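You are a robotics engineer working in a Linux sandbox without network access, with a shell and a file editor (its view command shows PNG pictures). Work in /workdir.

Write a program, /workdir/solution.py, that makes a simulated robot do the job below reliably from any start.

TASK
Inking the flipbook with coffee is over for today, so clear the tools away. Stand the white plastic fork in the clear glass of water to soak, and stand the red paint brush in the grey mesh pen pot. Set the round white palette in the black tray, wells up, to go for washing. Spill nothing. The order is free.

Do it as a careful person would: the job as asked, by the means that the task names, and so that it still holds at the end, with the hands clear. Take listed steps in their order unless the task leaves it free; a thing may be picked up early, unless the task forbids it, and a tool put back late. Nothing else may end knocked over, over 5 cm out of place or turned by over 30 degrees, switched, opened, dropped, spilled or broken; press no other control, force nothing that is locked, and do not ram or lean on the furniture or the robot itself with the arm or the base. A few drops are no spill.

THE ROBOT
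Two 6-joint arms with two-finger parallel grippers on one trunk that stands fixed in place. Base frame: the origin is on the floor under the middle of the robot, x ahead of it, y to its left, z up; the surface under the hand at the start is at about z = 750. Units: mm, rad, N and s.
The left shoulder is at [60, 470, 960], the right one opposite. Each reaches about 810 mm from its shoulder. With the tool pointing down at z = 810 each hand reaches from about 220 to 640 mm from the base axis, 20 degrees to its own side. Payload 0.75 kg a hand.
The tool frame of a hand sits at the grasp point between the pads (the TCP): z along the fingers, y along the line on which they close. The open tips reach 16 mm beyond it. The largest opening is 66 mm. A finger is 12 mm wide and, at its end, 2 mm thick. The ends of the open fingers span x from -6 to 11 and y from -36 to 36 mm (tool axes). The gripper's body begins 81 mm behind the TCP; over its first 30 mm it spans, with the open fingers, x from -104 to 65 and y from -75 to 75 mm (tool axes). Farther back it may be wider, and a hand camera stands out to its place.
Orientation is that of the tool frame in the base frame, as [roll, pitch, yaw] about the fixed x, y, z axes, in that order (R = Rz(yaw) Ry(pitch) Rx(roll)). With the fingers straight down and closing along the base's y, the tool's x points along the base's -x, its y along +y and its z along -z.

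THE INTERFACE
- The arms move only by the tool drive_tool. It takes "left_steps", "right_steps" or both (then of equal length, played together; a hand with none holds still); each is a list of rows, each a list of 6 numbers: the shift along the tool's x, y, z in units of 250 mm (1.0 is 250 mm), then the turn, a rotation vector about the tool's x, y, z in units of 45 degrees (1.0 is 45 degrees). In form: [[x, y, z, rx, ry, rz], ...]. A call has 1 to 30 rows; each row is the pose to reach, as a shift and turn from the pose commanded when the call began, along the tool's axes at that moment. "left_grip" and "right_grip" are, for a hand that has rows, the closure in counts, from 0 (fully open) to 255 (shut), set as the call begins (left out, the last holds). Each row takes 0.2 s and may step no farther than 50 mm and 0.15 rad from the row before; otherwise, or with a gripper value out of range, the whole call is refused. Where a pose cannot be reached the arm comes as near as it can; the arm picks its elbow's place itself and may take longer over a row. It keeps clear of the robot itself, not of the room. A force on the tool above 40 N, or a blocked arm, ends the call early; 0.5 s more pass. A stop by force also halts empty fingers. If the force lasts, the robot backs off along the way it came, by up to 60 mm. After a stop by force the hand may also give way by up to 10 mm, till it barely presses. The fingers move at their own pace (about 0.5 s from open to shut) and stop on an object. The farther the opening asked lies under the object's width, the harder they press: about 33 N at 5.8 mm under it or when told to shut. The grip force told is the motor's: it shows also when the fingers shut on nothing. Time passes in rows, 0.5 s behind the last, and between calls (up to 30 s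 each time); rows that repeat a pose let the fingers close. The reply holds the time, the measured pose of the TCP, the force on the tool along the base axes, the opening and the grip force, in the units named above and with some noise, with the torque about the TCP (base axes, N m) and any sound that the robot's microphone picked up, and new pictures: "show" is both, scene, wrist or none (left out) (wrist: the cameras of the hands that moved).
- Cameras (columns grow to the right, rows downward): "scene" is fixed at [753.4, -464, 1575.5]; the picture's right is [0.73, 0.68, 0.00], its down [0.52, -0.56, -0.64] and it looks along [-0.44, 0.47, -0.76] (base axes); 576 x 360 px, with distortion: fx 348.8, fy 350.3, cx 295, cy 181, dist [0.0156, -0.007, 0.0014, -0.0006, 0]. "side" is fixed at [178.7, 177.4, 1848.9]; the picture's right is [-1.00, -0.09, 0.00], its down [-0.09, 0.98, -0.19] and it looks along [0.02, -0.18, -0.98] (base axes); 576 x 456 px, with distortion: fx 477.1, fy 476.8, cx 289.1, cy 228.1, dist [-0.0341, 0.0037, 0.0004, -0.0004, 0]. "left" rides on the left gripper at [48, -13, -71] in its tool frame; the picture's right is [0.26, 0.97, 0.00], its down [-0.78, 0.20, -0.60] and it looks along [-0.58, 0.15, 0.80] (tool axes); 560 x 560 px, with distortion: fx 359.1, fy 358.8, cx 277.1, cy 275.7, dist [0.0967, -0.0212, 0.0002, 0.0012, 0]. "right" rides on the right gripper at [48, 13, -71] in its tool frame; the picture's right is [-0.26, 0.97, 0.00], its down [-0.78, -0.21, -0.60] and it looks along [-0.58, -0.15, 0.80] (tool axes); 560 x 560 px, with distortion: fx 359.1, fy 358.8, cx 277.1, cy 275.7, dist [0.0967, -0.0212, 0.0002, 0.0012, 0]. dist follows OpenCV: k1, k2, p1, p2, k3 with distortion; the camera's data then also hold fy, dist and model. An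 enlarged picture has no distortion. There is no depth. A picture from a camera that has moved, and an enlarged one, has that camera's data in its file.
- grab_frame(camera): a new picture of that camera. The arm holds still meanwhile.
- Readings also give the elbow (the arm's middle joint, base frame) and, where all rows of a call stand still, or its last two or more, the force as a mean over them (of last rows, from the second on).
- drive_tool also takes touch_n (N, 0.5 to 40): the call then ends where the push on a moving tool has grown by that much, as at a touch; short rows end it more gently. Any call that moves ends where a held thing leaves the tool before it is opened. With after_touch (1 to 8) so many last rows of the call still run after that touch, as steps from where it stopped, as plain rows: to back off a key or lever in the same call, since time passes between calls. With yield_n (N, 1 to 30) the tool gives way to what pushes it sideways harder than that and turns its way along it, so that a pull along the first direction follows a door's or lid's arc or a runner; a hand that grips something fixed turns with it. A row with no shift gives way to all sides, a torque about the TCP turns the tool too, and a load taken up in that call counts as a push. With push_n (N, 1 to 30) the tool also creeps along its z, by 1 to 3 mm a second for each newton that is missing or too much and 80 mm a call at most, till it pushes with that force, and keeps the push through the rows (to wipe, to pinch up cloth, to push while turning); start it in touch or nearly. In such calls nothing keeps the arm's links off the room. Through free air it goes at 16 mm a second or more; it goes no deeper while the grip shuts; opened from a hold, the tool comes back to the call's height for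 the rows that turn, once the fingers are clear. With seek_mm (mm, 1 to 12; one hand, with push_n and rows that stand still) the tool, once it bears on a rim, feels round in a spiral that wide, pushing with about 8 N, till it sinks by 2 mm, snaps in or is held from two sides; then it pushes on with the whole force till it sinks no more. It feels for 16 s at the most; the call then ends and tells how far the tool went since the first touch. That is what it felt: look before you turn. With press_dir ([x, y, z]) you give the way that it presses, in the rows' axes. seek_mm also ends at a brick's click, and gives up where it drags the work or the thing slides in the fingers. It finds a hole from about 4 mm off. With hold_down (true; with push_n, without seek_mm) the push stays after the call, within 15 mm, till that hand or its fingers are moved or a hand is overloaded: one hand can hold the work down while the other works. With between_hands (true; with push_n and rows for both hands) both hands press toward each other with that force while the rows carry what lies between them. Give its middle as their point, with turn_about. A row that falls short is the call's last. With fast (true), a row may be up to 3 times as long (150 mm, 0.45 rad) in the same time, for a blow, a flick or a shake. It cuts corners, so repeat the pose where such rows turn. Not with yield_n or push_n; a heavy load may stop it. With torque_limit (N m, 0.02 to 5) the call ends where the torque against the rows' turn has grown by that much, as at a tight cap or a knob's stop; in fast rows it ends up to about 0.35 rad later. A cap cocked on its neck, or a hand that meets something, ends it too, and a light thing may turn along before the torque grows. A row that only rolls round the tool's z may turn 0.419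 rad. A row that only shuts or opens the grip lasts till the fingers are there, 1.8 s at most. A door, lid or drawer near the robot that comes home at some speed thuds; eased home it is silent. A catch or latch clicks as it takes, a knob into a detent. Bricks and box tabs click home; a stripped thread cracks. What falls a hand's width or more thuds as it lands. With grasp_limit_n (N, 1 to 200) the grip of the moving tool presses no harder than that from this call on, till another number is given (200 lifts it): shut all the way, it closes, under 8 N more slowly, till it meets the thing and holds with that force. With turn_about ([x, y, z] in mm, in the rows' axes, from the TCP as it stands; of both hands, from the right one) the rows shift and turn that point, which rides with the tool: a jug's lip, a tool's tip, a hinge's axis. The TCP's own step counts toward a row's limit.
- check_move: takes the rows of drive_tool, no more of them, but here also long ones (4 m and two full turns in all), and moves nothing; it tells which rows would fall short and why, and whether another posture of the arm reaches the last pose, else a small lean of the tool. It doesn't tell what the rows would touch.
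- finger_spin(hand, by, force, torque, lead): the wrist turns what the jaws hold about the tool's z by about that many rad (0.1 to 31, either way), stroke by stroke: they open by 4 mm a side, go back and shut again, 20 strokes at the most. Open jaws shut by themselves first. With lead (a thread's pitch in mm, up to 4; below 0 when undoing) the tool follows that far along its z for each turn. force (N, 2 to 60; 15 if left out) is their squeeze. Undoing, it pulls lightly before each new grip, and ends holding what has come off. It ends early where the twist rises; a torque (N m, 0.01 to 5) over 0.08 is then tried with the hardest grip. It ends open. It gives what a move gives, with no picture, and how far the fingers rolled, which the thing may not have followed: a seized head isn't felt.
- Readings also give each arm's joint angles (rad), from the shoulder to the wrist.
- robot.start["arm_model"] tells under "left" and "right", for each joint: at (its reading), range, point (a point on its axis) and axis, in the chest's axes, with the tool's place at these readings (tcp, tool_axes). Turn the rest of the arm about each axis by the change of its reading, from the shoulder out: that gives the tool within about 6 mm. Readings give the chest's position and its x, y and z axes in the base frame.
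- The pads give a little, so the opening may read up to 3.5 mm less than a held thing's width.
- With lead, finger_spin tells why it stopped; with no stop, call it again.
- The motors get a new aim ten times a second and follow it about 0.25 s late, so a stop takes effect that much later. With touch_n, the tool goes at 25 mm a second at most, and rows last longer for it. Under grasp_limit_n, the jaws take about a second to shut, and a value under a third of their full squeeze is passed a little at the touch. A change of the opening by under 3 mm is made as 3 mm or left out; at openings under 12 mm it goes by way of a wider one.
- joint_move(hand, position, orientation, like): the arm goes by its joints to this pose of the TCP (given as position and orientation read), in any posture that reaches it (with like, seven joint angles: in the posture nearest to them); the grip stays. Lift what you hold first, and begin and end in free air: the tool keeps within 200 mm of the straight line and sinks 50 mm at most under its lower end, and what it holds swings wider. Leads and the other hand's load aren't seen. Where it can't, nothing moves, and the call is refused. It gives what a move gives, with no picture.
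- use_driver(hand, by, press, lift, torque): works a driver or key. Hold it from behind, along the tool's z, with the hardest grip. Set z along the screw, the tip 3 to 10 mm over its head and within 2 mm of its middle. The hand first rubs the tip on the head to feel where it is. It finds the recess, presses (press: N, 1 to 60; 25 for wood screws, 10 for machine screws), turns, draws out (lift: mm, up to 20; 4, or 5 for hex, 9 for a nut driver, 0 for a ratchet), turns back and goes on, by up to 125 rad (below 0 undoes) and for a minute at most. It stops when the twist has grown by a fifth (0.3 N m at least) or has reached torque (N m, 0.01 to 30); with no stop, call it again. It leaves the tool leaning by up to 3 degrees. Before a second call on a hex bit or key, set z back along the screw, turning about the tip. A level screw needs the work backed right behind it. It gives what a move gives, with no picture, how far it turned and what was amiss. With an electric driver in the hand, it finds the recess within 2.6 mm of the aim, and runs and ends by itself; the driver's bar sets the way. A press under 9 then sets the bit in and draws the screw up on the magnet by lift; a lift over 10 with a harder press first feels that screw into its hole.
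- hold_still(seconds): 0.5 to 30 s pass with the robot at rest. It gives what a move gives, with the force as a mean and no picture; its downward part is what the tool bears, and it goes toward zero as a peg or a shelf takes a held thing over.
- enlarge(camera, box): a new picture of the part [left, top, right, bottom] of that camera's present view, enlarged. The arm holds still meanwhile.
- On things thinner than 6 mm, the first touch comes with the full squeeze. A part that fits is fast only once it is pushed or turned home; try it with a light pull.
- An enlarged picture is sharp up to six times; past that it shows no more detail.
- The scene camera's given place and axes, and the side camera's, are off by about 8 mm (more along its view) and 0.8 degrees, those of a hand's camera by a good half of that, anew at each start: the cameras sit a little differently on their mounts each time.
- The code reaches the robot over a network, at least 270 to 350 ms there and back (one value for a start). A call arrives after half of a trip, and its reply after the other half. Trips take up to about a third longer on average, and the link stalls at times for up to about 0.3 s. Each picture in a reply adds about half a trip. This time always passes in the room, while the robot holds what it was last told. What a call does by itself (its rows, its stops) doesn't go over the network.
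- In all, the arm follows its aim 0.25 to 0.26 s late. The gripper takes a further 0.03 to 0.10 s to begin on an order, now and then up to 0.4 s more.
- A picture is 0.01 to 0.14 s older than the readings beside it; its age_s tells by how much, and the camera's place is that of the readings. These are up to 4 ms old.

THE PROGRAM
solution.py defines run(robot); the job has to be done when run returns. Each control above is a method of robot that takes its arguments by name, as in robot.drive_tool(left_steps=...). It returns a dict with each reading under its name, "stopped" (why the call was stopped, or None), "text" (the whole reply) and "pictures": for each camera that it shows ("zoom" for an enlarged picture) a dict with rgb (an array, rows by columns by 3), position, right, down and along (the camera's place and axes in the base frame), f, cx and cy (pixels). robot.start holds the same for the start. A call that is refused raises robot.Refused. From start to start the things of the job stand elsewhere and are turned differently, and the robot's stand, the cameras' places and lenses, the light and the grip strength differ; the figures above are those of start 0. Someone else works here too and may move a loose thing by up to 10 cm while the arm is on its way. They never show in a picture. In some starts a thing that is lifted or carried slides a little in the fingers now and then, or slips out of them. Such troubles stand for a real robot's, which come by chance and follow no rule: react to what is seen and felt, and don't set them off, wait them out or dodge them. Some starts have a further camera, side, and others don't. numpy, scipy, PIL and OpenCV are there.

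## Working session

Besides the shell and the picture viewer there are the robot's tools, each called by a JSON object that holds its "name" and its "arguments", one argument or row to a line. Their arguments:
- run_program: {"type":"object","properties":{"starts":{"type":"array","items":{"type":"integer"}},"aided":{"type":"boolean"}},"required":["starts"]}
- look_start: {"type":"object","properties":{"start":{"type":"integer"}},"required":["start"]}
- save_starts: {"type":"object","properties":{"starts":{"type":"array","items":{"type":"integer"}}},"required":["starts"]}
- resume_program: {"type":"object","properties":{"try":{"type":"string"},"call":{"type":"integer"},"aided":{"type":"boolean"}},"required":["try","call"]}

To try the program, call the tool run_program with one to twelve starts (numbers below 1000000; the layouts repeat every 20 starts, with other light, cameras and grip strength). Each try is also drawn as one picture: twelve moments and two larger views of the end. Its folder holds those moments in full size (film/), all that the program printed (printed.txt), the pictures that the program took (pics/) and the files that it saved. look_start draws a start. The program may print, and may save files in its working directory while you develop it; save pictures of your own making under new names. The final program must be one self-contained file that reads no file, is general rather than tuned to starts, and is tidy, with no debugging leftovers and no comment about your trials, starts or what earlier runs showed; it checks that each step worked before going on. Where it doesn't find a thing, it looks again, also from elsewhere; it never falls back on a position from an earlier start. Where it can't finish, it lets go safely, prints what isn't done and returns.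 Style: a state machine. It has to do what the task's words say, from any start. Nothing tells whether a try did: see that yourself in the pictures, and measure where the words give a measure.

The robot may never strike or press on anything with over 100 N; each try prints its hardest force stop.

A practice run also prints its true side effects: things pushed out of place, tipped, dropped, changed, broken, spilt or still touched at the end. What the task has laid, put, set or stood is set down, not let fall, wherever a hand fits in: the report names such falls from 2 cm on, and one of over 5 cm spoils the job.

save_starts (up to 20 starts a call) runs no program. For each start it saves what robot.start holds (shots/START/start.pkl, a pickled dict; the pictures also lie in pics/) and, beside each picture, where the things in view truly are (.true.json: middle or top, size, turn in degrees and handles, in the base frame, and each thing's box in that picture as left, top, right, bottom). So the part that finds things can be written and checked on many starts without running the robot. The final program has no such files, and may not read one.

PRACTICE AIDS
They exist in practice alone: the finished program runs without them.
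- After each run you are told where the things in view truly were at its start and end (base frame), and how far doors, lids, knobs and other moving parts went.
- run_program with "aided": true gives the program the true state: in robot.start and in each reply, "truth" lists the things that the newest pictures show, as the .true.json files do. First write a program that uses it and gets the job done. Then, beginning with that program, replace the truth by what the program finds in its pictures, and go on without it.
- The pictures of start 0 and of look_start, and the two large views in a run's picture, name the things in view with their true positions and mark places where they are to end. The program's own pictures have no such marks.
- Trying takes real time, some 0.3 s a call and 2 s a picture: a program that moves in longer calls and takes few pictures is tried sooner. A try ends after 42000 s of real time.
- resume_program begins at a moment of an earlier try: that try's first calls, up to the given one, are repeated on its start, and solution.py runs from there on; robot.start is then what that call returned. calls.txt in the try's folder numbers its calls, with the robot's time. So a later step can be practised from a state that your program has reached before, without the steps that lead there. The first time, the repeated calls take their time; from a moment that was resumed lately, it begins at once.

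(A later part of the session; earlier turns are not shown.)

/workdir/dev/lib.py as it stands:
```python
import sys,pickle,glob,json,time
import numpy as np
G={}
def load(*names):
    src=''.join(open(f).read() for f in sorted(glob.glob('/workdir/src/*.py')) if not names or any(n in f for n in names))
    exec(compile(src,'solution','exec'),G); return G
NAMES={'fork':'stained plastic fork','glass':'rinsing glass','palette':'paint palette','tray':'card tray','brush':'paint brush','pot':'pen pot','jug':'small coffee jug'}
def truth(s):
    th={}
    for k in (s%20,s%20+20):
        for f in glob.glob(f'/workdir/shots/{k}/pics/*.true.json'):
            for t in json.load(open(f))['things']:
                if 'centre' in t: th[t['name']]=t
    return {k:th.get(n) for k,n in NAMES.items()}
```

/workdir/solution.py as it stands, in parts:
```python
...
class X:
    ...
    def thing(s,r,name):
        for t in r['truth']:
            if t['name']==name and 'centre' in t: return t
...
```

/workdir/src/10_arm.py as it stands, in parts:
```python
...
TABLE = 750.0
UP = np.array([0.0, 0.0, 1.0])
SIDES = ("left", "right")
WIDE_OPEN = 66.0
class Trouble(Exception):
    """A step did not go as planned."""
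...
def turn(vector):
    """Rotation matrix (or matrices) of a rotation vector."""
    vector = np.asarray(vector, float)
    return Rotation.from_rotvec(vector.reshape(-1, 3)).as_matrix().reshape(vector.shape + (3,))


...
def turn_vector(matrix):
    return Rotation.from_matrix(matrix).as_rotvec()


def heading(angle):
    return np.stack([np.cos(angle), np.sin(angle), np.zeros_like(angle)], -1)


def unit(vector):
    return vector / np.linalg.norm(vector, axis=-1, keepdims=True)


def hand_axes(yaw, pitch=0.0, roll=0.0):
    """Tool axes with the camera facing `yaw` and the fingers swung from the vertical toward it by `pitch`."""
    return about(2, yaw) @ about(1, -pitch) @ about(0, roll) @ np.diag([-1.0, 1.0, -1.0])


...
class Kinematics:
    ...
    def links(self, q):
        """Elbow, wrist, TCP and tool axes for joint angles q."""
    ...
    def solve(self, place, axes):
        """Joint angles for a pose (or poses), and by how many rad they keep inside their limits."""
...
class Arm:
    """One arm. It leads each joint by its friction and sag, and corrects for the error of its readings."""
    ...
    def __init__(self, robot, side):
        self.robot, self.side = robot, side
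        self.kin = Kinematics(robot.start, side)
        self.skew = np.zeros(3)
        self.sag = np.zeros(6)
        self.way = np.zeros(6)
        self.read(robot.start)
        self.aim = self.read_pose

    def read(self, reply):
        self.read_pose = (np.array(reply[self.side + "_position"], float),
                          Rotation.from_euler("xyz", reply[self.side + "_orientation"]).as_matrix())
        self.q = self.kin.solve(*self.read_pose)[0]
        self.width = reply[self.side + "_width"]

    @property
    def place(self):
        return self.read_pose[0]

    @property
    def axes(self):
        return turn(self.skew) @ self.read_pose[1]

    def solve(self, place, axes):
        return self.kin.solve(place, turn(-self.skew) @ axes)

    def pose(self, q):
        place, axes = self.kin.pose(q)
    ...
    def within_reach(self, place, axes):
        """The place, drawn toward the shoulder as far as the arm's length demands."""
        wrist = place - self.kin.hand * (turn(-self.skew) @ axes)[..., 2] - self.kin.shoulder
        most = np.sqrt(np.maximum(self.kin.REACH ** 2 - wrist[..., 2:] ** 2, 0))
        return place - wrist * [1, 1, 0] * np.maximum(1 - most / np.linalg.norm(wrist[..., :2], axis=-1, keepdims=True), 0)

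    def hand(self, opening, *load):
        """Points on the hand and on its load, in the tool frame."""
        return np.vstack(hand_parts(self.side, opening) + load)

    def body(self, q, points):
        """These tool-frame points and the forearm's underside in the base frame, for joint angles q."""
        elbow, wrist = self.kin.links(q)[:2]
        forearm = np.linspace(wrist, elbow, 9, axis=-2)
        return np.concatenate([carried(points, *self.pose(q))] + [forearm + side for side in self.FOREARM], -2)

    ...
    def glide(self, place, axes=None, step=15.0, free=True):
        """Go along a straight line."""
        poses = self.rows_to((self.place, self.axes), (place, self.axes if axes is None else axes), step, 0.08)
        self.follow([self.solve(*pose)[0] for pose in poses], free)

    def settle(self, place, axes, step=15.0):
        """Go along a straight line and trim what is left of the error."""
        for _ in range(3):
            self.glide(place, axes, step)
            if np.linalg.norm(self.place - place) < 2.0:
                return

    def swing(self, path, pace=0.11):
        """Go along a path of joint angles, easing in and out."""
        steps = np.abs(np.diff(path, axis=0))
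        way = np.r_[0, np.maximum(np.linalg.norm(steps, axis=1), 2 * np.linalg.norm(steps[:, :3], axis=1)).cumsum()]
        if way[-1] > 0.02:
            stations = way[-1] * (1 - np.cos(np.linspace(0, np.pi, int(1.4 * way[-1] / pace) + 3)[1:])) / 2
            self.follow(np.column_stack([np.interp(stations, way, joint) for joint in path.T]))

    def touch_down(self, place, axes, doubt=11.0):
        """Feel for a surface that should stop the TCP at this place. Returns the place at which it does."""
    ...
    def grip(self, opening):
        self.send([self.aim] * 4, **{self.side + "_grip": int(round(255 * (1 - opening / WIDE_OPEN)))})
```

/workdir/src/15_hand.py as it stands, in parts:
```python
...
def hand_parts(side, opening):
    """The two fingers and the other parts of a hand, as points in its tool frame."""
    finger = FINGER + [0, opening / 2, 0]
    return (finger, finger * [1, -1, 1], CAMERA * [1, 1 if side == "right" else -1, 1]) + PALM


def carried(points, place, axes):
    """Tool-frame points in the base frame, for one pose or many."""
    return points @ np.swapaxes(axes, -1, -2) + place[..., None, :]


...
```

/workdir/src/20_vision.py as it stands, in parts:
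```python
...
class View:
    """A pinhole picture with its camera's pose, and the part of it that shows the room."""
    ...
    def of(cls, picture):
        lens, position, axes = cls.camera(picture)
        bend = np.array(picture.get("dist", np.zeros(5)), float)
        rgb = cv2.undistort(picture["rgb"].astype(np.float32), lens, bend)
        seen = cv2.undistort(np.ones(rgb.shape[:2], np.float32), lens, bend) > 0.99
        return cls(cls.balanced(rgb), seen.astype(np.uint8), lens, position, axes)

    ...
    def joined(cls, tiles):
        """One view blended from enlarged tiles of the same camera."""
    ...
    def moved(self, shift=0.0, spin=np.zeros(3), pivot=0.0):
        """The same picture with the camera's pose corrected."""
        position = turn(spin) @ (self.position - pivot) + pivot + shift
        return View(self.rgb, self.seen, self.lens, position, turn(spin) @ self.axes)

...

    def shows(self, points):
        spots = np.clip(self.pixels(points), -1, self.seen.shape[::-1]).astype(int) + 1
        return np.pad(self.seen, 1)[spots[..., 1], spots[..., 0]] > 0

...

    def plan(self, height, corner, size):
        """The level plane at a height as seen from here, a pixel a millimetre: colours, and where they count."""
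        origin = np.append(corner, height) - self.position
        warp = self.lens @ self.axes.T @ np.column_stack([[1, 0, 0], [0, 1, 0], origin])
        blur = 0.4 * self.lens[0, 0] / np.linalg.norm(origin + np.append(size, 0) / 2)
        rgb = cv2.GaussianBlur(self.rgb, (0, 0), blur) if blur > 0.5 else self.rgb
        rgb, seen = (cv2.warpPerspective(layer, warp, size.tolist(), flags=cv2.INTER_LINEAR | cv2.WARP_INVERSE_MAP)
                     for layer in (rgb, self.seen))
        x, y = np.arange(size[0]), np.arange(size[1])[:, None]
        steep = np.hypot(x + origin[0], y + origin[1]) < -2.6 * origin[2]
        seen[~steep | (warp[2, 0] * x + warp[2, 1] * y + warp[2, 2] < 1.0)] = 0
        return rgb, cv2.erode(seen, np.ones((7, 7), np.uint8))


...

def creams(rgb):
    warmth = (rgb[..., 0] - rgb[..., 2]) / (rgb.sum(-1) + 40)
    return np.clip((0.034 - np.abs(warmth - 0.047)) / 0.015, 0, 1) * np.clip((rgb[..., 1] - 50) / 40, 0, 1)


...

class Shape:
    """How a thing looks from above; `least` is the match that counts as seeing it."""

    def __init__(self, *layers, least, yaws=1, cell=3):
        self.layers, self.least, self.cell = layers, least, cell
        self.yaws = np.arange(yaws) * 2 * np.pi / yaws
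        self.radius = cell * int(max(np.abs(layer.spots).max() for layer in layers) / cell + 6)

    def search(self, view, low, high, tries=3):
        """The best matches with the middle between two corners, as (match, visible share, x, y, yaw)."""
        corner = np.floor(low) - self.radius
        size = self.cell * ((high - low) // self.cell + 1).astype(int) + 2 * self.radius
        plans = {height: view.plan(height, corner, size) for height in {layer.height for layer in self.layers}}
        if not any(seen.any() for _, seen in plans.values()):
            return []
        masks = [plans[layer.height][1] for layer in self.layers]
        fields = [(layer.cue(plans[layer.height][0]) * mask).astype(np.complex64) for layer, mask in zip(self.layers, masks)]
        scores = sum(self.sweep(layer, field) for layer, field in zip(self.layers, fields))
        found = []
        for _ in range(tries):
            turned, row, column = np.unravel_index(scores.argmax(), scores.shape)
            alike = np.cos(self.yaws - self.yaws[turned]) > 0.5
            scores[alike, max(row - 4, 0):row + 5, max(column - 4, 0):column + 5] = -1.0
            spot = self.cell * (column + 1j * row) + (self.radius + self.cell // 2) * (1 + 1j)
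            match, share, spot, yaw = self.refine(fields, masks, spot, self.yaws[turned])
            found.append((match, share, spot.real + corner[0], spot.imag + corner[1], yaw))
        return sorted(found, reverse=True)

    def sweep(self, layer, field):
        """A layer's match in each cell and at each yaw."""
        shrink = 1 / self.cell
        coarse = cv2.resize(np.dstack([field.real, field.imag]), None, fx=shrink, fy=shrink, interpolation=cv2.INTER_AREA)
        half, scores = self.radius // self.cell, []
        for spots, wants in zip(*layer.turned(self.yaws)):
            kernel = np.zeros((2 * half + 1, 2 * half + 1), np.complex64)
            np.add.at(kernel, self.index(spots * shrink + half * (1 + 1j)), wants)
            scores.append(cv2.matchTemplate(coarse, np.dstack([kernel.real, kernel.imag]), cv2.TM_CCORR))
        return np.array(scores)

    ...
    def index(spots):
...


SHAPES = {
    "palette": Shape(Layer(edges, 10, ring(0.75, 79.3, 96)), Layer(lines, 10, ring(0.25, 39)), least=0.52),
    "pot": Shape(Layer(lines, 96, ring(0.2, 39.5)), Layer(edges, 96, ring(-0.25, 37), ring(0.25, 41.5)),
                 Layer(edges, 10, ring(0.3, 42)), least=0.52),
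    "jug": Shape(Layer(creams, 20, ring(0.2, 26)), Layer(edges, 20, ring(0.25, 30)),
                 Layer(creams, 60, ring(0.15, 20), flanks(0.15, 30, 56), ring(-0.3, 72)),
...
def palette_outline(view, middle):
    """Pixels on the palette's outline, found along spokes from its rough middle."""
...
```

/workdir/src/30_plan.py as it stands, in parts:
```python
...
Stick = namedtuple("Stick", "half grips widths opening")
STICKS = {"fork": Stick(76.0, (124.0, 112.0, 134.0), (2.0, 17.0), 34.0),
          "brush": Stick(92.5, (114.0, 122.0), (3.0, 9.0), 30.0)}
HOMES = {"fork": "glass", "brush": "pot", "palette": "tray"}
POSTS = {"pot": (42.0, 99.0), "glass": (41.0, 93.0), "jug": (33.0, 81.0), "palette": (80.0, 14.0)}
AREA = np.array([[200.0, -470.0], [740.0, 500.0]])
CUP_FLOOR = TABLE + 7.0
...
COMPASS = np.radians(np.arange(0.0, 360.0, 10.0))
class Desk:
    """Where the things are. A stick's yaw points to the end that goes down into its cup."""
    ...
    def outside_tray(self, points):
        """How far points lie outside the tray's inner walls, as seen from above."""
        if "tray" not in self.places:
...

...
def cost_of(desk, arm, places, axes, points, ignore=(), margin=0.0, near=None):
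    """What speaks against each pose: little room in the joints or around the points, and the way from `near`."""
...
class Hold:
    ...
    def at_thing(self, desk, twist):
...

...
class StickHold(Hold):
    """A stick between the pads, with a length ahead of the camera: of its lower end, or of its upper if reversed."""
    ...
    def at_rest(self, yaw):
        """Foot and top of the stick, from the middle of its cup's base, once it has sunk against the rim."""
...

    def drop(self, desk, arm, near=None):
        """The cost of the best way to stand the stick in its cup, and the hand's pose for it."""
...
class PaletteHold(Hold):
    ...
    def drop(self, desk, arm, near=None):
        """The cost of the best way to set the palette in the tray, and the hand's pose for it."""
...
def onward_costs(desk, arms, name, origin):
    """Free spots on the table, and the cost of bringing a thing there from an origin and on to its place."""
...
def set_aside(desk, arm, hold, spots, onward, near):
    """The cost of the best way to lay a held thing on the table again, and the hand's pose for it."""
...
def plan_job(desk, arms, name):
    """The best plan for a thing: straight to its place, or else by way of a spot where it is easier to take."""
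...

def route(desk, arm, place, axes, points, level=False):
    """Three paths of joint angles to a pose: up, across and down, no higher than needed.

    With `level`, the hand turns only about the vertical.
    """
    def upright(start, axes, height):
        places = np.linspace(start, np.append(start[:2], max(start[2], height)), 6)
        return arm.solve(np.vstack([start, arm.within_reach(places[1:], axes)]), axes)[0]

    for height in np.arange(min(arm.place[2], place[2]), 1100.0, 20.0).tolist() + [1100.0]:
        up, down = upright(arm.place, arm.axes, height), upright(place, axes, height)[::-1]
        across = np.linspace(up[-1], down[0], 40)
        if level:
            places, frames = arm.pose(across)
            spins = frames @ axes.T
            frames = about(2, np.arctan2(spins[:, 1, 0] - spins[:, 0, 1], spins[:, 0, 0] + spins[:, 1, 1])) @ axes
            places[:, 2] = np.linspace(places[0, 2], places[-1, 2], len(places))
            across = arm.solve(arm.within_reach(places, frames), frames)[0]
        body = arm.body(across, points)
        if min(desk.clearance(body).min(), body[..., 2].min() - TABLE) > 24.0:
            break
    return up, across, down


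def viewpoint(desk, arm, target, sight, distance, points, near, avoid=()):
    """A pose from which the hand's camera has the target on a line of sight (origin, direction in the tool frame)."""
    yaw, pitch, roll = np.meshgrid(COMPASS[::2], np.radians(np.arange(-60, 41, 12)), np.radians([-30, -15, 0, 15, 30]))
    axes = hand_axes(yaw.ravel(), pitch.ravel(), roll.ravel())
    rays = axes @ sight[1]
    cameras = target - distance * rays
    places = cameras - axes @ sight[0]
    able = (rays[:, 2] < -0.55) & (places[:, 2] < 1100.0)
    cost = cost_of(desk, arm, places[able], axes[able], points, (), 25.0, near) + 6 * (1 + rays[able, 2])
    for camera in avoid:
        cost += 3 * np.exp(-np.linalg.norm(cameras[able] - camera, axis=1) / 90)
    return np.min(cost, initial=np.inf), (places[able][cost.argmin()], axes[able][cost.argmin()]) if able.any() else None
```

```bash
cd /workdir
python - <<'E'
p='src/20_vision.py';s=open(p).read()
s=s.replace('''class Shape:
    """How a thing''','''Sight = namedtuple("Sight", "match share x y yaw")


class Shape:
    """How a thing''')
s=s.replace('''        """The best matches with the middle between two corners, as (match, visible share, x, y, yaw)."""''','''        """The best matches with the middle between two corners, each with the share of it that is in view."""''')
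s=s.replace("found.append((match, share, spot.real + corner[0], spot.imag + corner[1], yaw))","found.append(Sight(match, share, spot.real + corner[0], spot.imag + corner[1], yaw))")
s=s.replace('''    def sweep(self, layer, field):''','''    def clear(self, sight, part=1.0):
        return sight.match > part * self.least * max(sight.share, 0.7)

    def sweep(self, layer, field):''')
s=s.replace("return View(self.rgb, self.seen, self.lens, position, turn(spin) @ self.axes)","return View(self.rgb, self.seen.copy(), self.lens, position, turn(spin) @ self.axes)")
a=s.index('    def shows(self, points):');b=s.index('    def plan(self')
s=s[:a]+'''    def sample(self, layer, points):
        """A layer of this picture at the pixels of these points; not a number where they are hidden."""
        spots = np.clip(np.rint(self.pixels(points)), -1, self.seen.shape[::-1]).astype(int) + 1
        return np.pad(np.where(self.seen, layer, np.nan), 1, constant_values=np.nan)[spots[..., 1], spots[..., 0]]

    def hide(self, points, margin):
        """Mask what lies behind the hull of these points."""
        points = np.vstack([points + margin * way for way in np.vstack([np.eye(3), -np.eye(3)])])
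        cv2.fillConvexPoly(self.seen, cv2.convexHull(np.clip(self.pixels(points), -1e4, 1e4).astype(np.int32)), 0)

'''+s[b:]
s=s.replace('''def creams(rgb):''','''def whites(rgb):
    return np.log(rgb.min(-1) + 12)


def creams(rgb):''')
open(p,'w').write(s)
p='src/10_arm.py';s=open(p).read()
s=s.replace('''        self.way = np.zeros(6)
        self.read(robot.start)''','''        self.way = np.zeros(6)
        self.load = ()
        self.read(robot.start)''')
s=s.replace('''    def hand(self, opening, *load):''','''    @property
    def outline(self):
        return self.hand(self.width, *self.load)

    def hand(self, opening, *load):''')
open(p,'w').write(s)
p='src/30_plan.py';s=open(p).read()
s=s.replace('(2.0, 17.0)','(2.0, 24.0)')
a=s.index('def viewpoint(')
s=s[:a]+'''def viewpoint(desk, arm, target, sight, distance, near, avoid=()):
    """The cost of the best pose with the target on a line of sight (origin and way in the tool frame), and that pose."""
    yaw, pitch, roll = np.meshgrid(COMPASS[::2], np.radians(np.arange(-60, 41, 12)), np.radians([-30, -15, 0, 15, 30]))
    axes = hand_axes(yaw.ravel(), pitch.ravel(), roll.ravel())
    axes = axes[(axes @ sight[1])[:, 2] < -0.55]
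    rays = axes @ sight[1]
    cameras = target - distance * rays
    places = cameras - axes @ sight[0]
    cost = cost_of(desk, arm, places, axes, arm.outline, (), 25.0, near) + 6 * (1 + rays[:, 2])
    for camera in avoid:
        cost += 3 * np.exp(-np.linalg.norm(cameras - camera, axis=1) / 90)
    cost[places[:, 2] > 1100.0] = np.inf
    return cost.min(), (places[cost.argmin()], axes[cost.argmin()])
'''
s=s.replace('def route(desk, arm, place, axes, points, level=False):','def route(desk, arm, place, axes, level=False):').replace('body = arm.body(across, points)','body = arm.body(across, arm.outline)')
open(p,'w').write(s)
E
cat > src/40_eyes.py <<'E'


# ---------------------------------------------------------------- finding the things

class Eyes:
    """Takes the pictures and keeps the desk up to date. `sure` names what a hand's camera has seen from near by."""

    def __init__(self, robot, arms, desk):
        self.robot, self.arms, self.desk = robot, arms, desk
        self.errors = {camera: {} for camera in ("scene", "side") if camera in robot.start["pictures"]}
        self.sure = set()
        self.mounts = {}
        for arm in arms:
            view = View.of(robot.start["pictures"][arm.side])
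            self.mounts[arm] = view.moved(-arm.place).moved(spin=turn_vector(arm.axes.T))

    def window(self, arm):
        """The hand's camera in the tool frame, with the fingers and their load masked."""
        view = self.mounts[arm].moved()
        for finger in hand_parts(arm.side, arm.width)[:2]:
            view.hide(finger, 2.0)
        for points in arm.load:
            view.hide(points, 12.0)
        return view

    def sight(self, arm):
        """The line of sight, in the tool frame, with the most free view around it."""
        view = self.window(arm)
        room = cv2.distanceTransform(np.pad(view.seen, 1), cv2.DIST_L2, 5)
        row, column = np.unravel_index(room.argmax(), room.shape)
        return view.position, unit(view.axes @ np.linalg.solve(view.lens, [column, row, 1.0]))

    def grab(self, arm):
        return View.of(self.robot.grab_frame(camera=arm.side)["pictures"][arm.side])

    def wrist(self, arm):
        view = self.grab(arm).moved(spin=arm.skew, pivot=arm.place)
        view.seen &= self.window(arm).seen
        return view

    def fixed(self, low=AREA[0], high=AREA[1]):
        """Enlarged views of a part of the table from the cameras in the room, with the arms masked."""
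        corners = np.array([(x, y, z) for x in (low[0], high[0]) for y in (low[1], high[1]) for z in (TABLE, TABLE + 100)])
        views = {}
        for camera in self.errors:
            whole = View.of(self.robot.start["pictures"][camera])
            size = np.array(whole.seen.shape[::-1])
            pixels = np.clip(whole.pixels(corners), 0, size)
            first, span = pixels.min(0), np.ptp(pixels, axis=0)
            if span.min() < 20:
                continue
            counts = np.ceil(span / size * 1.05 / (whole.lens[0, 0] / np.linalg.norm(corners.mean(0) - whole.position)) * 0.8)
            counts = np.clip(counts, 1, 2).astype(int)
            tile = span * np.where(counts > 1, 0.56, 1.0)
            starts = [first + (span - tile) * step for step in np.ndindex(*counts)]
            views[camera] = View.joined([self.enlarged(camera, start, start + tile) for start in starts])
            for arm in self.arms:
                elbow, wrist = arm.kin.links(arm.q)[:2]
                views[camera].hide(np.array([arm.kin.shoulder, elbow]), 65.0)
                views[camera].hide(np.array([elbow, wrist]), 55.0)
                for part in hand_parts(arm.side, arm.width) + arm.load:
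                    views[camera].hide(carried(part, arm.place, arm.axes), 15.0)
        return views

    def enlarged(self, camera, first, last):
        return self.robot.enlarge(camera=camera, box=[int(edge) for edge in (*first, *last)])["pictures"]["zoom"]

    def error(self, camera, name):
        """By how much a camera in the room misplaces a thing."""
        known = self.errors.get(camera)
        return known.get(name, np.mean(list(known.values()), axis=0)) if known else np.zeros(3)

    def prepared(self, camera, view, name):
        """A view set right for one thing, with the solid things in its way masked."""
        view = view.moved(-self.error(camera, name))
        for other in ("pot", "jug") + ("palette",) * (name in POSTS):
            if other != name and other in self.desk.places:
                radius, height = POSTS[other]
                base = self.desk.places[other] + radius * heading(COMPASS)
                view.hide(np.vstack([base, base + height * UP]), 0.0)
        return view

    @staticmethod
    def judge(shape, views, spot, reach):
        """How much the views speak for a thing being near a spot, and the best match in each."""
        sights = {camera: sight for camera, view in views.items() for sight in shape.search(view, spot - reach, spot + reach, 1)}
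        worth = sum(max(sight.match - shape.least * sight.share, -0.1) * (2 if camera in SIDES else 1)
                    for camera, sight in sights.items())
        return worth if any(map(shape.clear, sights.values())) else min(worth, 0.0), sights

    def locate(self, name, views):
        """Find a thing where it was, or else anywhere in the views. Returns whether a hand's camera saw it well."""
        shape, old = SHAPES[name], self.desk.places.get(name)
        views = {camera: self.prepared(camera, view, name) for camera, view in views.items()}
        worth, sights = (0.0, {}) if old is None else self.judge(shape, views, old[:2], 35.0)
        if worth <= 0:
            missed = any(sight.share > 0.75 and self.near(camera, views[camera], old) for camera, sight in sights.items())
            if missed:
                self.sure.discard(name)
            guesses = [sight for view in views.values() for sight in shape.search(view, *AREA) if shape.clear(sight)]
            reach = 20.0 if all(self.errors.values()) else 40.0
            worth, sights = max((self.judge(shape, views, np.array(guess[2:4]), reach) for guess in guesses),
                                key=lambda verdict: verdict[0], default=(0.0, {}))
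            if worth <= (0.12 if name in self.sure else 0.0):
                return False
        sights = {camera: sight for camera, sight in sights.items() if shape.clear(sight)}
        places = {camera: np.array([sight.x, sight.y, TABLE]) for camera, sight in sights.items()}
        near = [camera for camera in sights if self.near(camera, views[camera], places[camera])]
        best = max(near or sights, key=sights.get)
        if near:
            self.sure.add(name)
            for camera in set(places) & set(self.errors):
                if np.linalg.norm(places[camera] - places[best]) < 35.0:
                    self.errors[camera][name] = self.error(camera, name) + places[camera] - places[best]
        elif old is not None and min(np.linalg.norm(place - old) for place in places.values()) < 18.0:
            return False
        else:
            self.sure.discard(name)
        self.desk.places[name], self.desk.yaws[name] = places[best], sights[best].yaw
        return bool(near)

    @staticmethod
    def near(camera, view, place):
        """Whether a view is a hand's, and close and steep enough to place a thing within a few millimetres."""
        return camera in SIDES and np.sum((view.position - place) ** 2) / (view.position[2] - TABLE) < 620.0

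    def update(self, views, skip=()):
        """Locate all that should be on the table. Returns what a hand's camera saw well."""
        return {name for name in SHAPES if name not in skip and name not in self.desk.standing and self.locate(name, views)}

    def pinpoint(self, name, arm):
        """Place a thing from just above it, where a few millimetres of height matter. Returns whether it is there."""
        shape, view, spot = SHAPES[name], self.wrist(arm), self.desk.places[name][:2]
        sights = [sight for rise in np.arange(-12.0, 13.0, 3.0)
                  for sight in shape.search(view.moved(rise * UP), spot - 22, spot + 22, 1)]
        best = max(sights, default=None)
        if best is None or not shape.clear(best, 0.85):
            return False
        self.desk.places[name], self.desk.yaws[name] = np.array([best.x, best.y, TABLE]), best.yaw
        return True

    def standing(self, name, view):
        """Foot and top of a stick that this view shows leaning in its cup, from the middle of the cup's base; or None."""
        cue, contrast, flank, first, last = STREAKS[name]
        cup = self.desk.places[HOMES[name]]
        lean, bend, low, high = (grid.ravel() for grid in np.meshgrid(
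            np.radians(np.arange(0, 360, 4)), np.radians(np.arange(-60, 61, 10)), (20.0, 27.0, 34.0), (29.0, 35.0, 41.0)))
        feet = (CUP_FLOOR - TABLE) * UP - low[:, None] * heading(lean + bend)
        ways = unit(POSTS[HOMES[name]][1] * UP + high[:, None] * heading(lean) - feet)
        points = cup + np.linspace(feet + first * ways, feet + last * ways, 16)
        across = flank * unit(np.cross(ways, points - view.position))
        layer = cue(cv2.GaussianBlur(view.rgb, (0, 0), 1.0))
        above = view.sample(layer, points) - np.fmax(view.sample(layer, points + across), view.sample(layer, points - across))
        scores = np.clip(np.nan_to_num(above) / contrast, 0, 1).mean(0)
        best = scores.argmax()
        return (feet[best], feet[best] + 2 * STICKS[name].half * ways[best]) if scores[best] > 0.62 else None
E
cat >> src/20_vision.py <<'E'


STREAKS = {"fork": (whites, 0.4, 12.0, 50.0, 148.0), "brush": (reds, 0.3, 8.0, 30.0, 130.0)}
E
cat > src/50_job.py <<'E'


# ---------------------------------------------------------------- the job

class Job:
    """The state machine. Each state is a method that returns the next one."""

    ATTEMPTS = 8
    HOVER = 32.0
    SWEEP = np.array([(x, y, TABLE) for x in (300.0, 450.0, 600.0) for y in (-340.0, -170.0, 0.0, 170.0, 340.0)])

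    def __init__(self, robot):
        self.arms = [Arm(robot, side) for side in SIDES]
        self.desk = Desk()
        self.eyes = Eyes(robot, self.arms, self.desk)
        self.done = set()
        self.attempts = dict.fromkeys(HOMES, 0)
        self.looks = {name: [] for name in SHAPES}
        self.arm = self.arms[1]
        self.plan = self.goal = self.origin = None
        self.calibrated = self.reviewed = False
        self.mishaps = 0

    def run(self):
        state = self.survey
        while state:
            try:
                state = state()
            except (Trouble, self.arm.robot.Refused) as trouble:
                print(f"In '{state.__name__}': {trouble}.")
                self.mishaps += 1
                state = self.recover if self.mishaps < 40 else None
        self.report()

    # ------------------------------------------------------------ states

    def survey(self):
        """Get the arms out of the way and look over the whole table."""
        self.park(*self.arms)
        self.eyes.update(self.eyes.fixed())
        return self.choose if self.calibrated else self.calibrate

    def calibrate(self):
        """Learn how far each hand is turned from its readings, by the outline of the palette from several sides."""
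        for _ in range(3):
            sights = [sight for arm in self.arms[::-1] for sight in self.palette_sights(arm)]
            if not sights:
                break
            skews, middle, misfit = fit_skews(sights, self.desk.places["palette"][:2])
            if misfit < 4.0:
                for arm in self.arms:
                    arm.skew = skews[arm.side]
                self.desk.places["palette"] = np.append(middle, TABLE)
                break
        self.calibrated = True
        return self.choose

    def choose(self):
        """Make sure of where everything is, then take on the easiest of the open jobs."""
        if self.unsure():
            return self.search
        names = [name for name in self.open_jobs() if {name, HOMES[name]} <= self.eyes.sure]
        if not names:
            return self.finish if self.reviewed else self.review
        plans = {name: plan_job(self.desk, self.arms, name) for name in names}
        name = min(plans, key=lambda name: plans[name].cost - 1.5 * (name == "palette" and plans[name].hold is not None))
        self.attempts[name] += 1
        if plans[name].hold is None:
            self.attempts[name] += 2
            self.eyes.sure -= {name, HOMES[name]}
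            return self.choose
        self.plan = plans[name]
        return self.approach

    def search(self):
        """Look for a thing: where it is thought to be, then all over, then spot by spot from the hands."""
        name = self.unsure()[0]
        looks = self.looks[name]
        if len(looks) % 4 == 1:
            self.survey()
        last = self.desk.places.get(name, self.SWEEP[7])
        spots = self.SWEEP[np.linalg.norm(self.SWEEP - last, axis=1).argsort()]
        target = last if len(looks) < 2 or len(looks) % 4 == 1 else spots[(len(looks) - 2) * 3 // 4]
        view = self.look(self.arms, target, 380.0 if name == "tray" else 290.0, avoid=looks)[0]
        looks.append(view.position)
        if name in STICKS and name not in self.eyes.sure and len(looks) == 2 and self.in_place(name):
            self.done.add(name)
        for other in self.eyes.sure | self.done:
            self.looks[other].clear()
        return self.choose

    def approach(self):
        """Look at the thing from above, then come down to just over it and line up."""
        arm, hold, name = self.plan.arm, self.plan.hold, self.plan.hold.name
        before = self.desk.places[name]
        near = arm.solve(*hold.at_thing(self.desk, self.plan.twist))[0]
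        if name not in self.look([arm], before, 250.0, near)[1]:
            self.eyes.sure.discard(name)
        if self.unsure() or np.linalg.norm(self.desk.places[name] - before) > 30.0:
            return self.choose
        self.plan = plan_job(self.desk, [arm], name)
        if self.plan.hold is None:
            return self.choose
        arm.grip(self.plan.hold.opening)
        place, axes = self.plan.hold.at_thing(self.desk, self.plan.twist)
        self.travel(arm, place + self.HOVER * UP, axes)
        for _ in range(3):
            arm.settle(place + self.HOVER * UP, axes)
            if not self.eyes.pinpoint(name, arm):
                raise Trouble(f"the {name} is not under the hand")
            place, axes = self.plan.hold.at_thing(self.desk, self.plan.twist)
            if np.linalg.norm((place - arm.place)[:2]) < 6.0:
                break
        self.goal = place, axes
        return self.grasp

    def grasp(self):
        """Feel for the table, shut the fingers and lift."""
        arm, hold = self.plan.arm, self.plan.hold
        place, axes = self.goal
        place = arm.touch_down(place, axes)
        arm.glide(place + hold.LIFT * UP, axes, free=False)
        arm.grip(0.0)
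        self.check_grip()
        arm.load, self.origin = (hold.points,), self.desk.places.pop(hold.name)
        self.eyes.sure.discard(hold.name)
        arm.glide(place + self.HOVER * UP, axes, 5.0)
        self.check_grip()
        if self.plan.relay:
            return self.lay_aside
        return self.carry_palette if hold.name == "palette" else self.carry_stick

    def carry_stick(self):
        """Look at the cup with the stick in hand, and bring the stick over it."""
        arm, hold, cup = self.plan.arm, self.plan.hold, HOMES[self.plan.hold.name]
        looks = []
        while len(looks) < 4:
            before = self.desk.places[cup]
            near = arm.solve(*hold.drop(self.desk, arm, arm.q)[1])[0]
            view, seen = self.look([arm], before, 280.0, near, looks, 50.0)
            self.check_grip()
            looks.append(view.position)
            cost, (place, axes) = hold.drop(self.desk, arm, arm.q)
            if cup in seen and np.isfinite(cost):
                self.travel(arm, place + 115 * UP, axes)
                arm.settle(place + 115 * UP, axes)
                self.check_grip()
                self.goal = place, axes
                return self.stand
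        raise Trouble(f"found no way into the {cup}")

    def stand(self):
        """Lower the stick into its cup, let go and draw back."""
        arm, hold = self.plan.arm, self.plan.hold
        place, axes = self.goal
        arm.glide(place + 20 * UP, axes, 8.0)
        arm.glide(place, axes, 4.0, free=False)
        self.check_grip()
        arm.grip(hold.opening)
        arm.load = ()
        self.desk.standing[hold.name] = hold.at_rest(np.arctan2(-axes[0, 1], axes[1, 1]))
        arm.glide(place - 45 * axes[:, 2], axes, 8.0)
        return self.check

    def carry_palette(self):
        """Bring the palette over the tray, level all the way, and make sure that the tray is still there."""
        arm, hold = self.plan.arm, self.plan.hold
        for _ in range(3):
            before = self.desk.places["tray"]
            cost, (place, axes) = hold.drop(self.desk, arm, arm.q)
            if not np.isfinite(cost):
                break
            self.travel(arm, arm.within_reach(place + 95 * UP, axes), axes)
            self.eyes.update(self.eyes.fixed(before[:2] - 290, before[:2] + 290), [hold.name])
            self.check_grip()
            if np.linalg.norm(self.desk.places["tray"] - before) < 5.0:
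                self.goal = place, axes
                return self.set_down
        raise Trouble("found no way into the tray")

    def lay_aside(self):
        """Carry what is in the hand to the free spot from which its job is easiest."""
        arm, hold = self.plan.arm, self.plan.hold
        cost, pose = set_aside(self.desk, arm, hold, *onward_costs(self.desk, self.arms, hold.name, self.origin), arm.q)
        if np.isfinite(cost):
            self.goal = pose
        self.travel(arm, self.goal[0] + self.HOVER * UP, self.goal[1])
        self.check_grip()
        return self.set_down

    def set_down(self):
        """Lower what is in the hand until it rests, let go and lift the hand."""
        arm, hold = self.plan.arm, self.plan.hold
        place, axes = self.goal
        place = arm.touch_down(place + hold.LIFT * UP, axes)
        arm.glide(place, axes, free=False)
        arm.grip(hold.opening)
        self.note_release()
        arm.glide(place + self.HOVER * UP, axes, 6.0)
        return self.check if self.desk.outside_tray(self.desk.places[hold.name]) < 0 else self.choose

    def check(self):
        """See whether the thing has ended up where it belongs."""
        name = self.plan.hold.name
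        if self.in_place(name):
            self.done.add(name)
            self.reviewed = len(self.done) == 1
        else:
            print(f"The {name} is not in the {HOMES[name]}.")
        return self.choose

    def review(self):
        """See whether what was put away earlier is still in its place."""
        self.reviewed = True
        self.done = {name for name in sorted(self.done) if name == self.plan.hold.name or self.in_place(name)}
        return self.choose

    def recover(self):
        """Lay down what is still held; else open the hand and lift it clear."""
        arm = self.arm
        if arm.load and self.holding() and self.mishaps % 4:
            return self.lay_aside
        if self.plan:
            self.eyes.sure.discard(self.plan.hold.name)
            arm.grip(self.plan.hold.opening)
        if arm.load:
            self.note_release()
        if arm.place[2] < TABLE + 60:
            arm.glide(arm.within_reach(arm.place + 35 * UP, arm.axes), step=8.0)
        return self.choose if self.calibrated else self.survey

    def finish(self):
        self.park(*self.arms)

    # ------------------------------------------------------------ helpers

    def open_jobs(self):
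        return [name for name in HOMES if name not in self.done and self.attempts[name] < self.ATTEMPTS]

    def unsure(self):
        """What has to be looked for before the work goes on."""
        jobs = self.open_jobs()
        limits = {name: 14 if name in jobs + [HOMES[job] for job in jobs] else 2 for name in SHAPES}
        return [name for name in SHAPES if jobs and name not in self.eyes.sure | self.done and len(self.looks[name]) < limits[name]]

    def holding(self):
        low, high = self.plan.hold.widths
        return low < self.plan.arm.width < high

    def check_grip(self):
        if not self.holding():
            raise Trouble(f"the {self.plan.hold.name} is not between the fingers")

    def note_release(self):
        """Put what has left the hand on the desk, as a guess."""
        arm, hold = self.plan.arm, self.plan.hold
        points = carried(hold.points, arm.place, arm.axes)
        self.desk.places[hold.name] = np.append(points[:, :2].mean(0), TABLE)
        if hold.name in STICKS:
            self.desk.yaws[hold.name] = np.arctan2(*(points[0] - points[-1])[1::-1]) + hold.reverse
        arm.load = ()

    def travel(self, arm, place, axes):
        self.arm = arm
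        for path in route(self.desk, arm, place, axes, level=bool(arm.load) and self.plan.hold.name == "palette"):
            arm.swing(path, 0.08 if arm.load else 0.11)

    def park(self, *arms):
        for arm in arms:
            place = np.array([260.0, arm.kin.shoulder[1], 1080.0])
            if np.linalg.norm(arm.place - place) > 30.0:
                self.travel(arm, place, hand_axes(0.0))

    def aim(self, arms, target, distance, near=None, avoid=()):
        """Bring the camera of the best suited of these arms to bear on a target, with the other arm parked."""
        for distance in distance * np.array([1.0, 1.2, 0.85, 1.5]):
            poses = {arm: viewpoint(self.desk, arm, target, self.eyes.sight(arm), distance, arm.q if near is None else near, avoid)
                     for arm in arms}
            arm = min(poses, key=lambda arm: poses[arm][0])
            if np.isfinite(poses[arm][0]):
                self.park(*(other for other in self.arms if other is not arm))
                self.travel(arm, *poses[arm][1])
                if not arm.load and arm.width < WIDE_OPEN - 5:
                    arm.grip(WIDE_OPEN)
                return arm
        return self.arm if self.arm in arms else arms[0]

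    def look(self, arms, target, distance, near=None, avoid=(), height=0.0):
        """Look at a spot from a hand and from the room. Returns the hand's view and what it saw well."""
        arm = self.aim(arms, target + height * UP, distance, near, avoid)
        views = self.eyes.fixed(target[:2] - 220, target[:2] + 220)
        views[arm.side] = self.eyes.wrist(arm)
        return views[arm.side], self.eyes.update(views, [self.plan.hold.name] if arm.load else [])

    def palette_sights(self, arm):
        """Two views of the palette from this hand, each with the TCP and the palette's outline."""
        sights, looks = [], []
        for spot in [None] * 3 + list(self.SWEEP[::-1]):
            if spot is None or sights:
                spot = self.desk.places.get("palette", self.SWEEP[12])
            self.aim([arm], spot, 300.0, avoid=looks)
            view = self.eyes.wrist(arm)
            looks.append(view.position)
            for sight in SHAPES["palette"].search(view, *AREA)[:1]:
                outline = palette_outline(view, np.array(sight[2:4]))
                if SHAPES["palette"].clear(sight, 0.7):
                    self.desk.places["palette"], self.desk.yaws["palette"] = np.array([sight.x, sight.y, TABLE]), 0.0
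                    if len(outline) > 85:
                        sights.append((arm.side, view, arm.place, outline))
            if len(sights) == 2 or sights and len(looks) > 4:
                break
        return sights

    def in_place(self, name):
        """Whether a thing is seen where it belongs, looking up to three times from different sides."""
        home, looks = HOMES[name], []
        while len(looks) < 3 and home in self.desk.places:
            target = self.desk.places[name if name == "palette" else home]
            view, seen = self.look(self.arms, target, 270.0, avoid=looks, height=50.0 * (name in STICKS))
            looks.append(view.position)
            if name == "palette" and name in seen:
                return self.desk.outside_tray(self.desk.places[name]) < -65.0
            line = self.eyes.standing(name, view) if name in STICKS else None
            if line:
                self.desk.standing[name] = line
                self.desk.places.pop(name, None)
                return True
        self.desk.standing.pop(name, None)
        self.eyes.sure.discard(name)
        return False

    def report(self):
        for name in HOMES:
            print(f"The {name} is in the {HOMES[name]}." if name in self.done else f"Not done: the {name} is not in the {HOMES[name]}.")


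def run(robot):
    Job(robot).run()
E
cat > dev/wrap.py <<'E'


# ================================================================ DEV WRAPPER
import pickle, time, traceback, functools, sys, builtins
np.set_printoptions(precision=1, suppress=True, linewidth=200)
_NAMES = {'stained plastic fork': 'fork', 'rinsing glass': 'glass', 'paint palette': 'palette', 'card tray': 'tray', 'paint brush': 'brush', 'pen pot': 'pot', 'small coffee jug': 'jug'}
_D = dict(truth={}, t=0.0, n=0, events=[], last=None, job=None)
_LOG = open('log.txt', 'w')
def _say(*a):
    print('%6.1f #%d' % (_D['t'], _D['n']), *a, file=_LOG, flush=True)
def print(*a, **k):
    builtins.print(*a, **k)
    if 'file' not in k: _say('!!', *a)
def _truth(reply):
    for t in reply.get('truth') or []:
        n = _NAMES.get(t['name'])
        if n and 'centre' in t:
            o = _D['truth'].get(n); j = _D['job']
            held = j and j.plan and j.plan.arm and j.plan.arm.load and j.plan.hold.name == n
            if o and not held and np.linalg.norm(np.subtract(o['centre'], t['centre'])) > 6:
                _say('   TRUTH', n, o['centre'], '@%.0f' % o['t'], '->', t['centre'], 'yaw', t['yaw'], 'tilt', t['tilt'])
            _D['truth'][n] = dict(t, t=_D['t'])
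class _Robot:
    def __init__(s, robot): s._r = robot; s.start = robot.start; s.Refused = robot.Refused; _truth(robot.start)
    def __getattr__(s, k):
        def call(**kw):
            r = getattr(s._r, k)(**kw); _D['n'] += 1; _D['t'] = r.get('time', _D['t']); _D['last'] = r; _truth(r)
            if k == 'drive_tool':
                side = 'left' if 'left_steps' in kw else 'right'; _D['F'] = np.array(r[side + '_ft_force'])
                if r['stopped'] or r.get('sound'): _say('   STOP', r['stopped'], r.get('sound'), r[side + '_position'], _D['F'], 'w', r[side + '_width'])
            return r
        return call
def _err(name, desk):
    t = _D['truth'].get(name)
    if not t or name not in desk.places: return name + '?'
    e = desk.places[name][:2] - t['centre'][:2]
    y = '/%.0f' % ((np.degrees(desk.yaws[name]) - t['yaw'] - 180 * (name == 'fork') + 180) % 360 - 180) if name in STICKS else ''
    return '%s(%.0f,%.0f%s)' % (name[:3], e[0], e[1], y)
def _pack(v):
    return (np.clip(v.rgb, 0, 255).astype(np.uint8), v.seen.copy(), v.lens, v.position, v.axes)
def _event(kind, **k):
    j = _D['job']
    _D['events'].append(dict(kind=kind, t=_D['t'], n=_D['n'], truth=dict(_D['truth']), places=dict(j.desk.places), yaws=dict(j.desk.yaws), **k))
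def _wrap(cls, name):
    def deco(f):
        old = getattr(cls, name)
        setattr(cls, name, functools.wraps(old)(lambda *a, **k: f(old, *a, **k)))
    return deco
for _n in [n for n in vars(Job) if n in 'survey calibrate choose search approach grasp carry_stick stand carry_palette lay_aside set_down check review recover finish'.split()]:
    @_wrap(Job, _n)
    def _(old, j):
        n = old.__name__; p = j.plan; x = ''
        if n == 'search': x = j.unsure()
        if n in ('approach', 'grasp'): x = '%s %s cost %.1f pitch %.0f twist %.0f relay %s L%s' % (p.hold.name, p.arm.side, p.cost, np.degrees(p.hold.pitch), np.degrees(p.twist), p.relay, getattr(p.hold, 'length', ''))
        if n in ('stand', 'set_down', 'carry_stick', 'carry_palette', 'lay_aside'): x = 'w %.1f' % p.arm.width; _inhand(j, n)
        if n != 'choose': _say(n.upper(), x)
        return old(j)
def _inhand(j, tag):
    a, h = j.plan.arm, j.plan.hold
    if not _D['aided']: return
    v = j.eyes.grab(a); t = _D['truth'].get(h.name)
    _event('inhand', tag=tag, name=h.name, side=a.side, view=_pack(v), mount=_pack(j.eyes.mounts[a])[2:], place=a.place, axes=a.axes, pitch=h.pitch, length=getattr(h, 'length', 0), width=a.width)
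    P = carried(h.points, a.place, a.axes); d = unit(P[0] - P[-1])
    _say('   inhand', tag, h.name, 'true-model', (t['centre'] - P.mean(0)), 'tilt', t['tilt'], 'model %.0f' % np.degrees(np.arcsin(abs(d[2]))) if h.name in STICKS else '', 'yaw', t['yaw'], 'age %.0f' % (_D['t'] - t['t']))
@_wrap(Eyes, 'update')
def _(old, e, views, skip=()):
    _event('update', views={c: _pack(v) for c, v in views.items()}, skip=list(skip), sure=set(e.sure), errors={c: dict(v) for c, v in e.errors.items()}, standing=dict(e.desk.standing))
    before = dict(e.desk.places); t = time.process_time(); r = old(e, views, skip)
    _say('   see', '+'.join(c[:2] for c in views), ' '.join(_err(n, e.desk) + '*' * (n in r) for n in e.desk.places if before.get(n) is not e.desk.places[n]), 'unsure', [n for n in SHAPES if n not in e.sure], 'cpu %.1f' % (time.process_time() - t))
    return r
@_wrap(Eyes, 'wrist')
def _(old, e, arm):
    _D['view'] = old(e, arm); return _D['view']
@_wrap(Eyes, 'pinpoint')
def _(old, e, name, arm):
    b = e.desk.places[name]; y = e.desk.yaws[name]; r = old(e, name, arm)
    _event('pinpoint', name=name, view=_pack(_D['view']), before=b, ok=r)
    _say('   pin', r, (e.desk.places[name] - b)[:2], _err(name, e.desk)); return r
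@_wrap(Eyes, 'standing')
def _(old, e, name, view):
    r = old(e, name, view); _event('standing', name=name, view=_pack(view), ok=r)
    t = _D['truth'].get(name); _say('   standing', name, None if r is None else (e.desk.places[HOMES[name]] + (r[0] + r[1]) / 2), t and (t['centre'], t['tilt'])); return r
@_wrap(Arm, 'touch_down')
def _(old, a, place, axes, *k):
    r = old(a, place, axes, *k); _say('   touch dz %.1f' % (r[2] - place[2]), 'xy', (a.place - place)[:2], 'F', _D['F']); return r
@_wrap(Arm, 'grip')
def _(old, a, opening):
    z = a.place; old(a, opening)
    if opening == 0: _say('   shut w', a.width, 'moved', a.place - z)
_fit = fit_skews
def fit_skews(sights, middle):
    r = _fit(sights, middle); _say('   skews', {k: np.degrees(v) for k, v in r[0].items()}, 'misfit %.1f' % r[2], [len(s[3]) for s in sights], r[1] - _D['truth']['palette']['centre'][:2] if 'palette' in _D['truth'] else r[1]); return r
def run(robot):
    _D['aided'] = 'truth' in robot.start
    r = _Robot(robot); _D['job'] = j = Job(r)
    try: j.run()
    except Exception: print(traceback.format_exc()[-900:])
    _say('END')
    pickle.dump(_D['events'], open('events.pkl', 'wb'))
E
cat > dev/build.sh <<'E'
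#!/bin/bash
cd /workdir
cat src/*.py > solution.py
if [ "$1" = dev ]; then cat dev/wrap.py >> solution.py; fi
python -m py_compile solution.py && rm -rf __pycache__ && wc -l solution.py
E
chmod +x dev/build.sh; dev/build.sh dev; python -m pyflakes solution.py 2>/dev/null | head; sed -i "s/route(d,p.arm,\(.*\),a2,p.arm.hand(h.opening,h.points),/route(d,p.arm,\1,a2,/" dev/pl1.py
python - <<'E'
import sys;sys.path.insert(0,'dev')
from lib import *
g=load();globals().update(g)
class R: pass
r=R();r.start=pickle.load(open('shots/4/start.pkl','rb'));j=Job(r)
for a in j.arms:
    m=j.eyes.mounts[a];print(m.position.round(1),m.axes.T.round(2).tolist())
    for w,l in((66,()),(11,(StickHold('fork',.3,124).points,)),(6,(StickHold('brush',.3,114).points,))):
        a.width=w;a.load=l;print(w,j.eyes.sight(a)[1].round(2))
E
```

```text
1414 solution.py
[ 48.3 -12.1 -70.3] [[0.26, 0.97, 0.0], [-0.78, 0.21, -0.6], [-0.58, 0.15, 0.8]]
66 [-0.81  0.12  0.57]
11 [-0.09  0.43  0.9 ]
6 [-0.25 -0.24  0.94]
[ 48.4  14.3 -71.3] [[-0.26, 0.97, 0.0], [-0.78, -0.2, -0.6], [-0.58, -0.15, 0.8]]
66 [-0.81 -0.15  0.57]
11 [-0.08 -0.43  0.9 ]
6 [-0.24  0.18  0.95]
```

```bash
cd /workdir && python - <<'E'
p='src/40_eyes.py';s=open(p).read()
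s=s.replace('''"""The line of sight, in the tool frame, with the most free view around it."""''','''"""The line of sight short of the fingertips, in the tool frame, with the most free view around it."""''')
s=s.replace("cv2.DIST_L2, 5)\n","cv2.DIST_L2, 5)[:int(0.36 * len(view.seen))]\n")
open(p,'w').write(s)
E
dev/build.sh dev; wc -l src/*
```

```text
1414 solution.py
  220 src/10_arm.py
   33 src/15_hand.py
  281 src/20_vision.py
  287 src/30_plan.py
  156 src/40_eyes.py
  338 src/50_job.py
 1315 total
```

{"name": "run_program", "arguments": {
  "starts": [2],
  "aided": true
}}

```text
start 2: the program ran to its end; ended at 1496 s after 597 calls; force stops 1, the hardest at 40 N; side effects: none; picture: runs/012_start2/film.png
truly, at the start (base frame, mm): stained plastic fork middle [492.0, 63.0, 756.0], turned 91.0 degrees; rinsing glass middle [327.0, 90.0, 796.0], turned 170.0 degrees; paint palette middle [640.0, 96.0, 757.0], turned -90.0 degrees; card tray top [420.0, 310.0, 754.0], turned -90.0 degrees; paint brush middle [450.0, -30.0, 753.0], turned 89.0 degrees; pen pot middle [325.0, -212.0, 799.0], turned -149.0 degrees; small coffee jug middle [610.0, -160.0, 790.0], turned -65.0 degrees; paper napkin middle [520.0, -300.0, 750.0], its own corners [[443.0, -250.0, 750.0], [470.0, -377.0, 750.0], [597.0, -350.0, 751.0], [570.0, -223.0, 751.0]], 100% lying open; card tray middle [420.0, 310.0, 782.0], turned -90.0 degrees
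truly, at the end (base frame, mm): stained plastic fork middle [338.0, 106.0, 821.0], turned 39.0 degrees; rinsing glass middle [327.0, 90.0, 796.0], turned 170.0 degrees; paint palette middle [640.0, 96.0, 757.0], turned -90.0 degrees; card tray top [420.0, 310.0, 754.0], turned -90.0 degrees; paint brush middle [450.0, -30.0, 753.0], turned 89.0 degrees; pen pot middle [325.0, -212.0, 799.0], turned -149.0 degrees; card tray middle [420.0, 310.0, 782.0], turned -90.0 degrees; pencil middle [400.0, 662.0, 754.0], turned -90.0 degrees
truly, parts that move: desk fan vanes turns from 0 (shut) to 180 (open) degrees: 0 at the start, 0 to 0 on the way, 0 at the end; desk fan speed dial turns from 0 (shut) to 120 (open) degrees: 0 at the start, 0 to 0 on the way, 0 at the end; dial turns from 0 (shut) to 355 (open) degrees: 0 at the start, 0 to 0 on the way, 0 at the end; key lamp switch turns from -8 (shut) to 8 (open) degrees: 8 at the start, 8 to 8 on the way, 8 at the end; light pad power key slides from 0 (shut) to 2 (open) mm: -0 at the start, -0 to -0 on the way, -0 at the end
In 'approach': the brush is not under the hand.
In 'approach': the right arm stopped: stopped in row 3 (right hand): the force on the tool passed its limit at 40 N (the readings are from after the stop); the commanded pose is now the measured one.
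In 'approach': the brush is not under the hand.
In 'approach': the brush is not under the hand.
In 'approach': the brush is not under the hand.
In 'approach': the brush is not under the hand.
In 'approach': the brush is not under the hand.
In 'approach': the palette is not under the hand.
In 'approach': the palette is not under the hand.
In 'approach': the palette is not under the hand.
In 'approach': the palette is not under the hand.
In 'approach': the palette is not under the hand.
In 'approach': the palette is not under the hand.
In 'approach': the palette is not under the hand.
The fork is in the glass.
Not done: the brush is not in the pot.
Not done: the palette is not in the tray.
```

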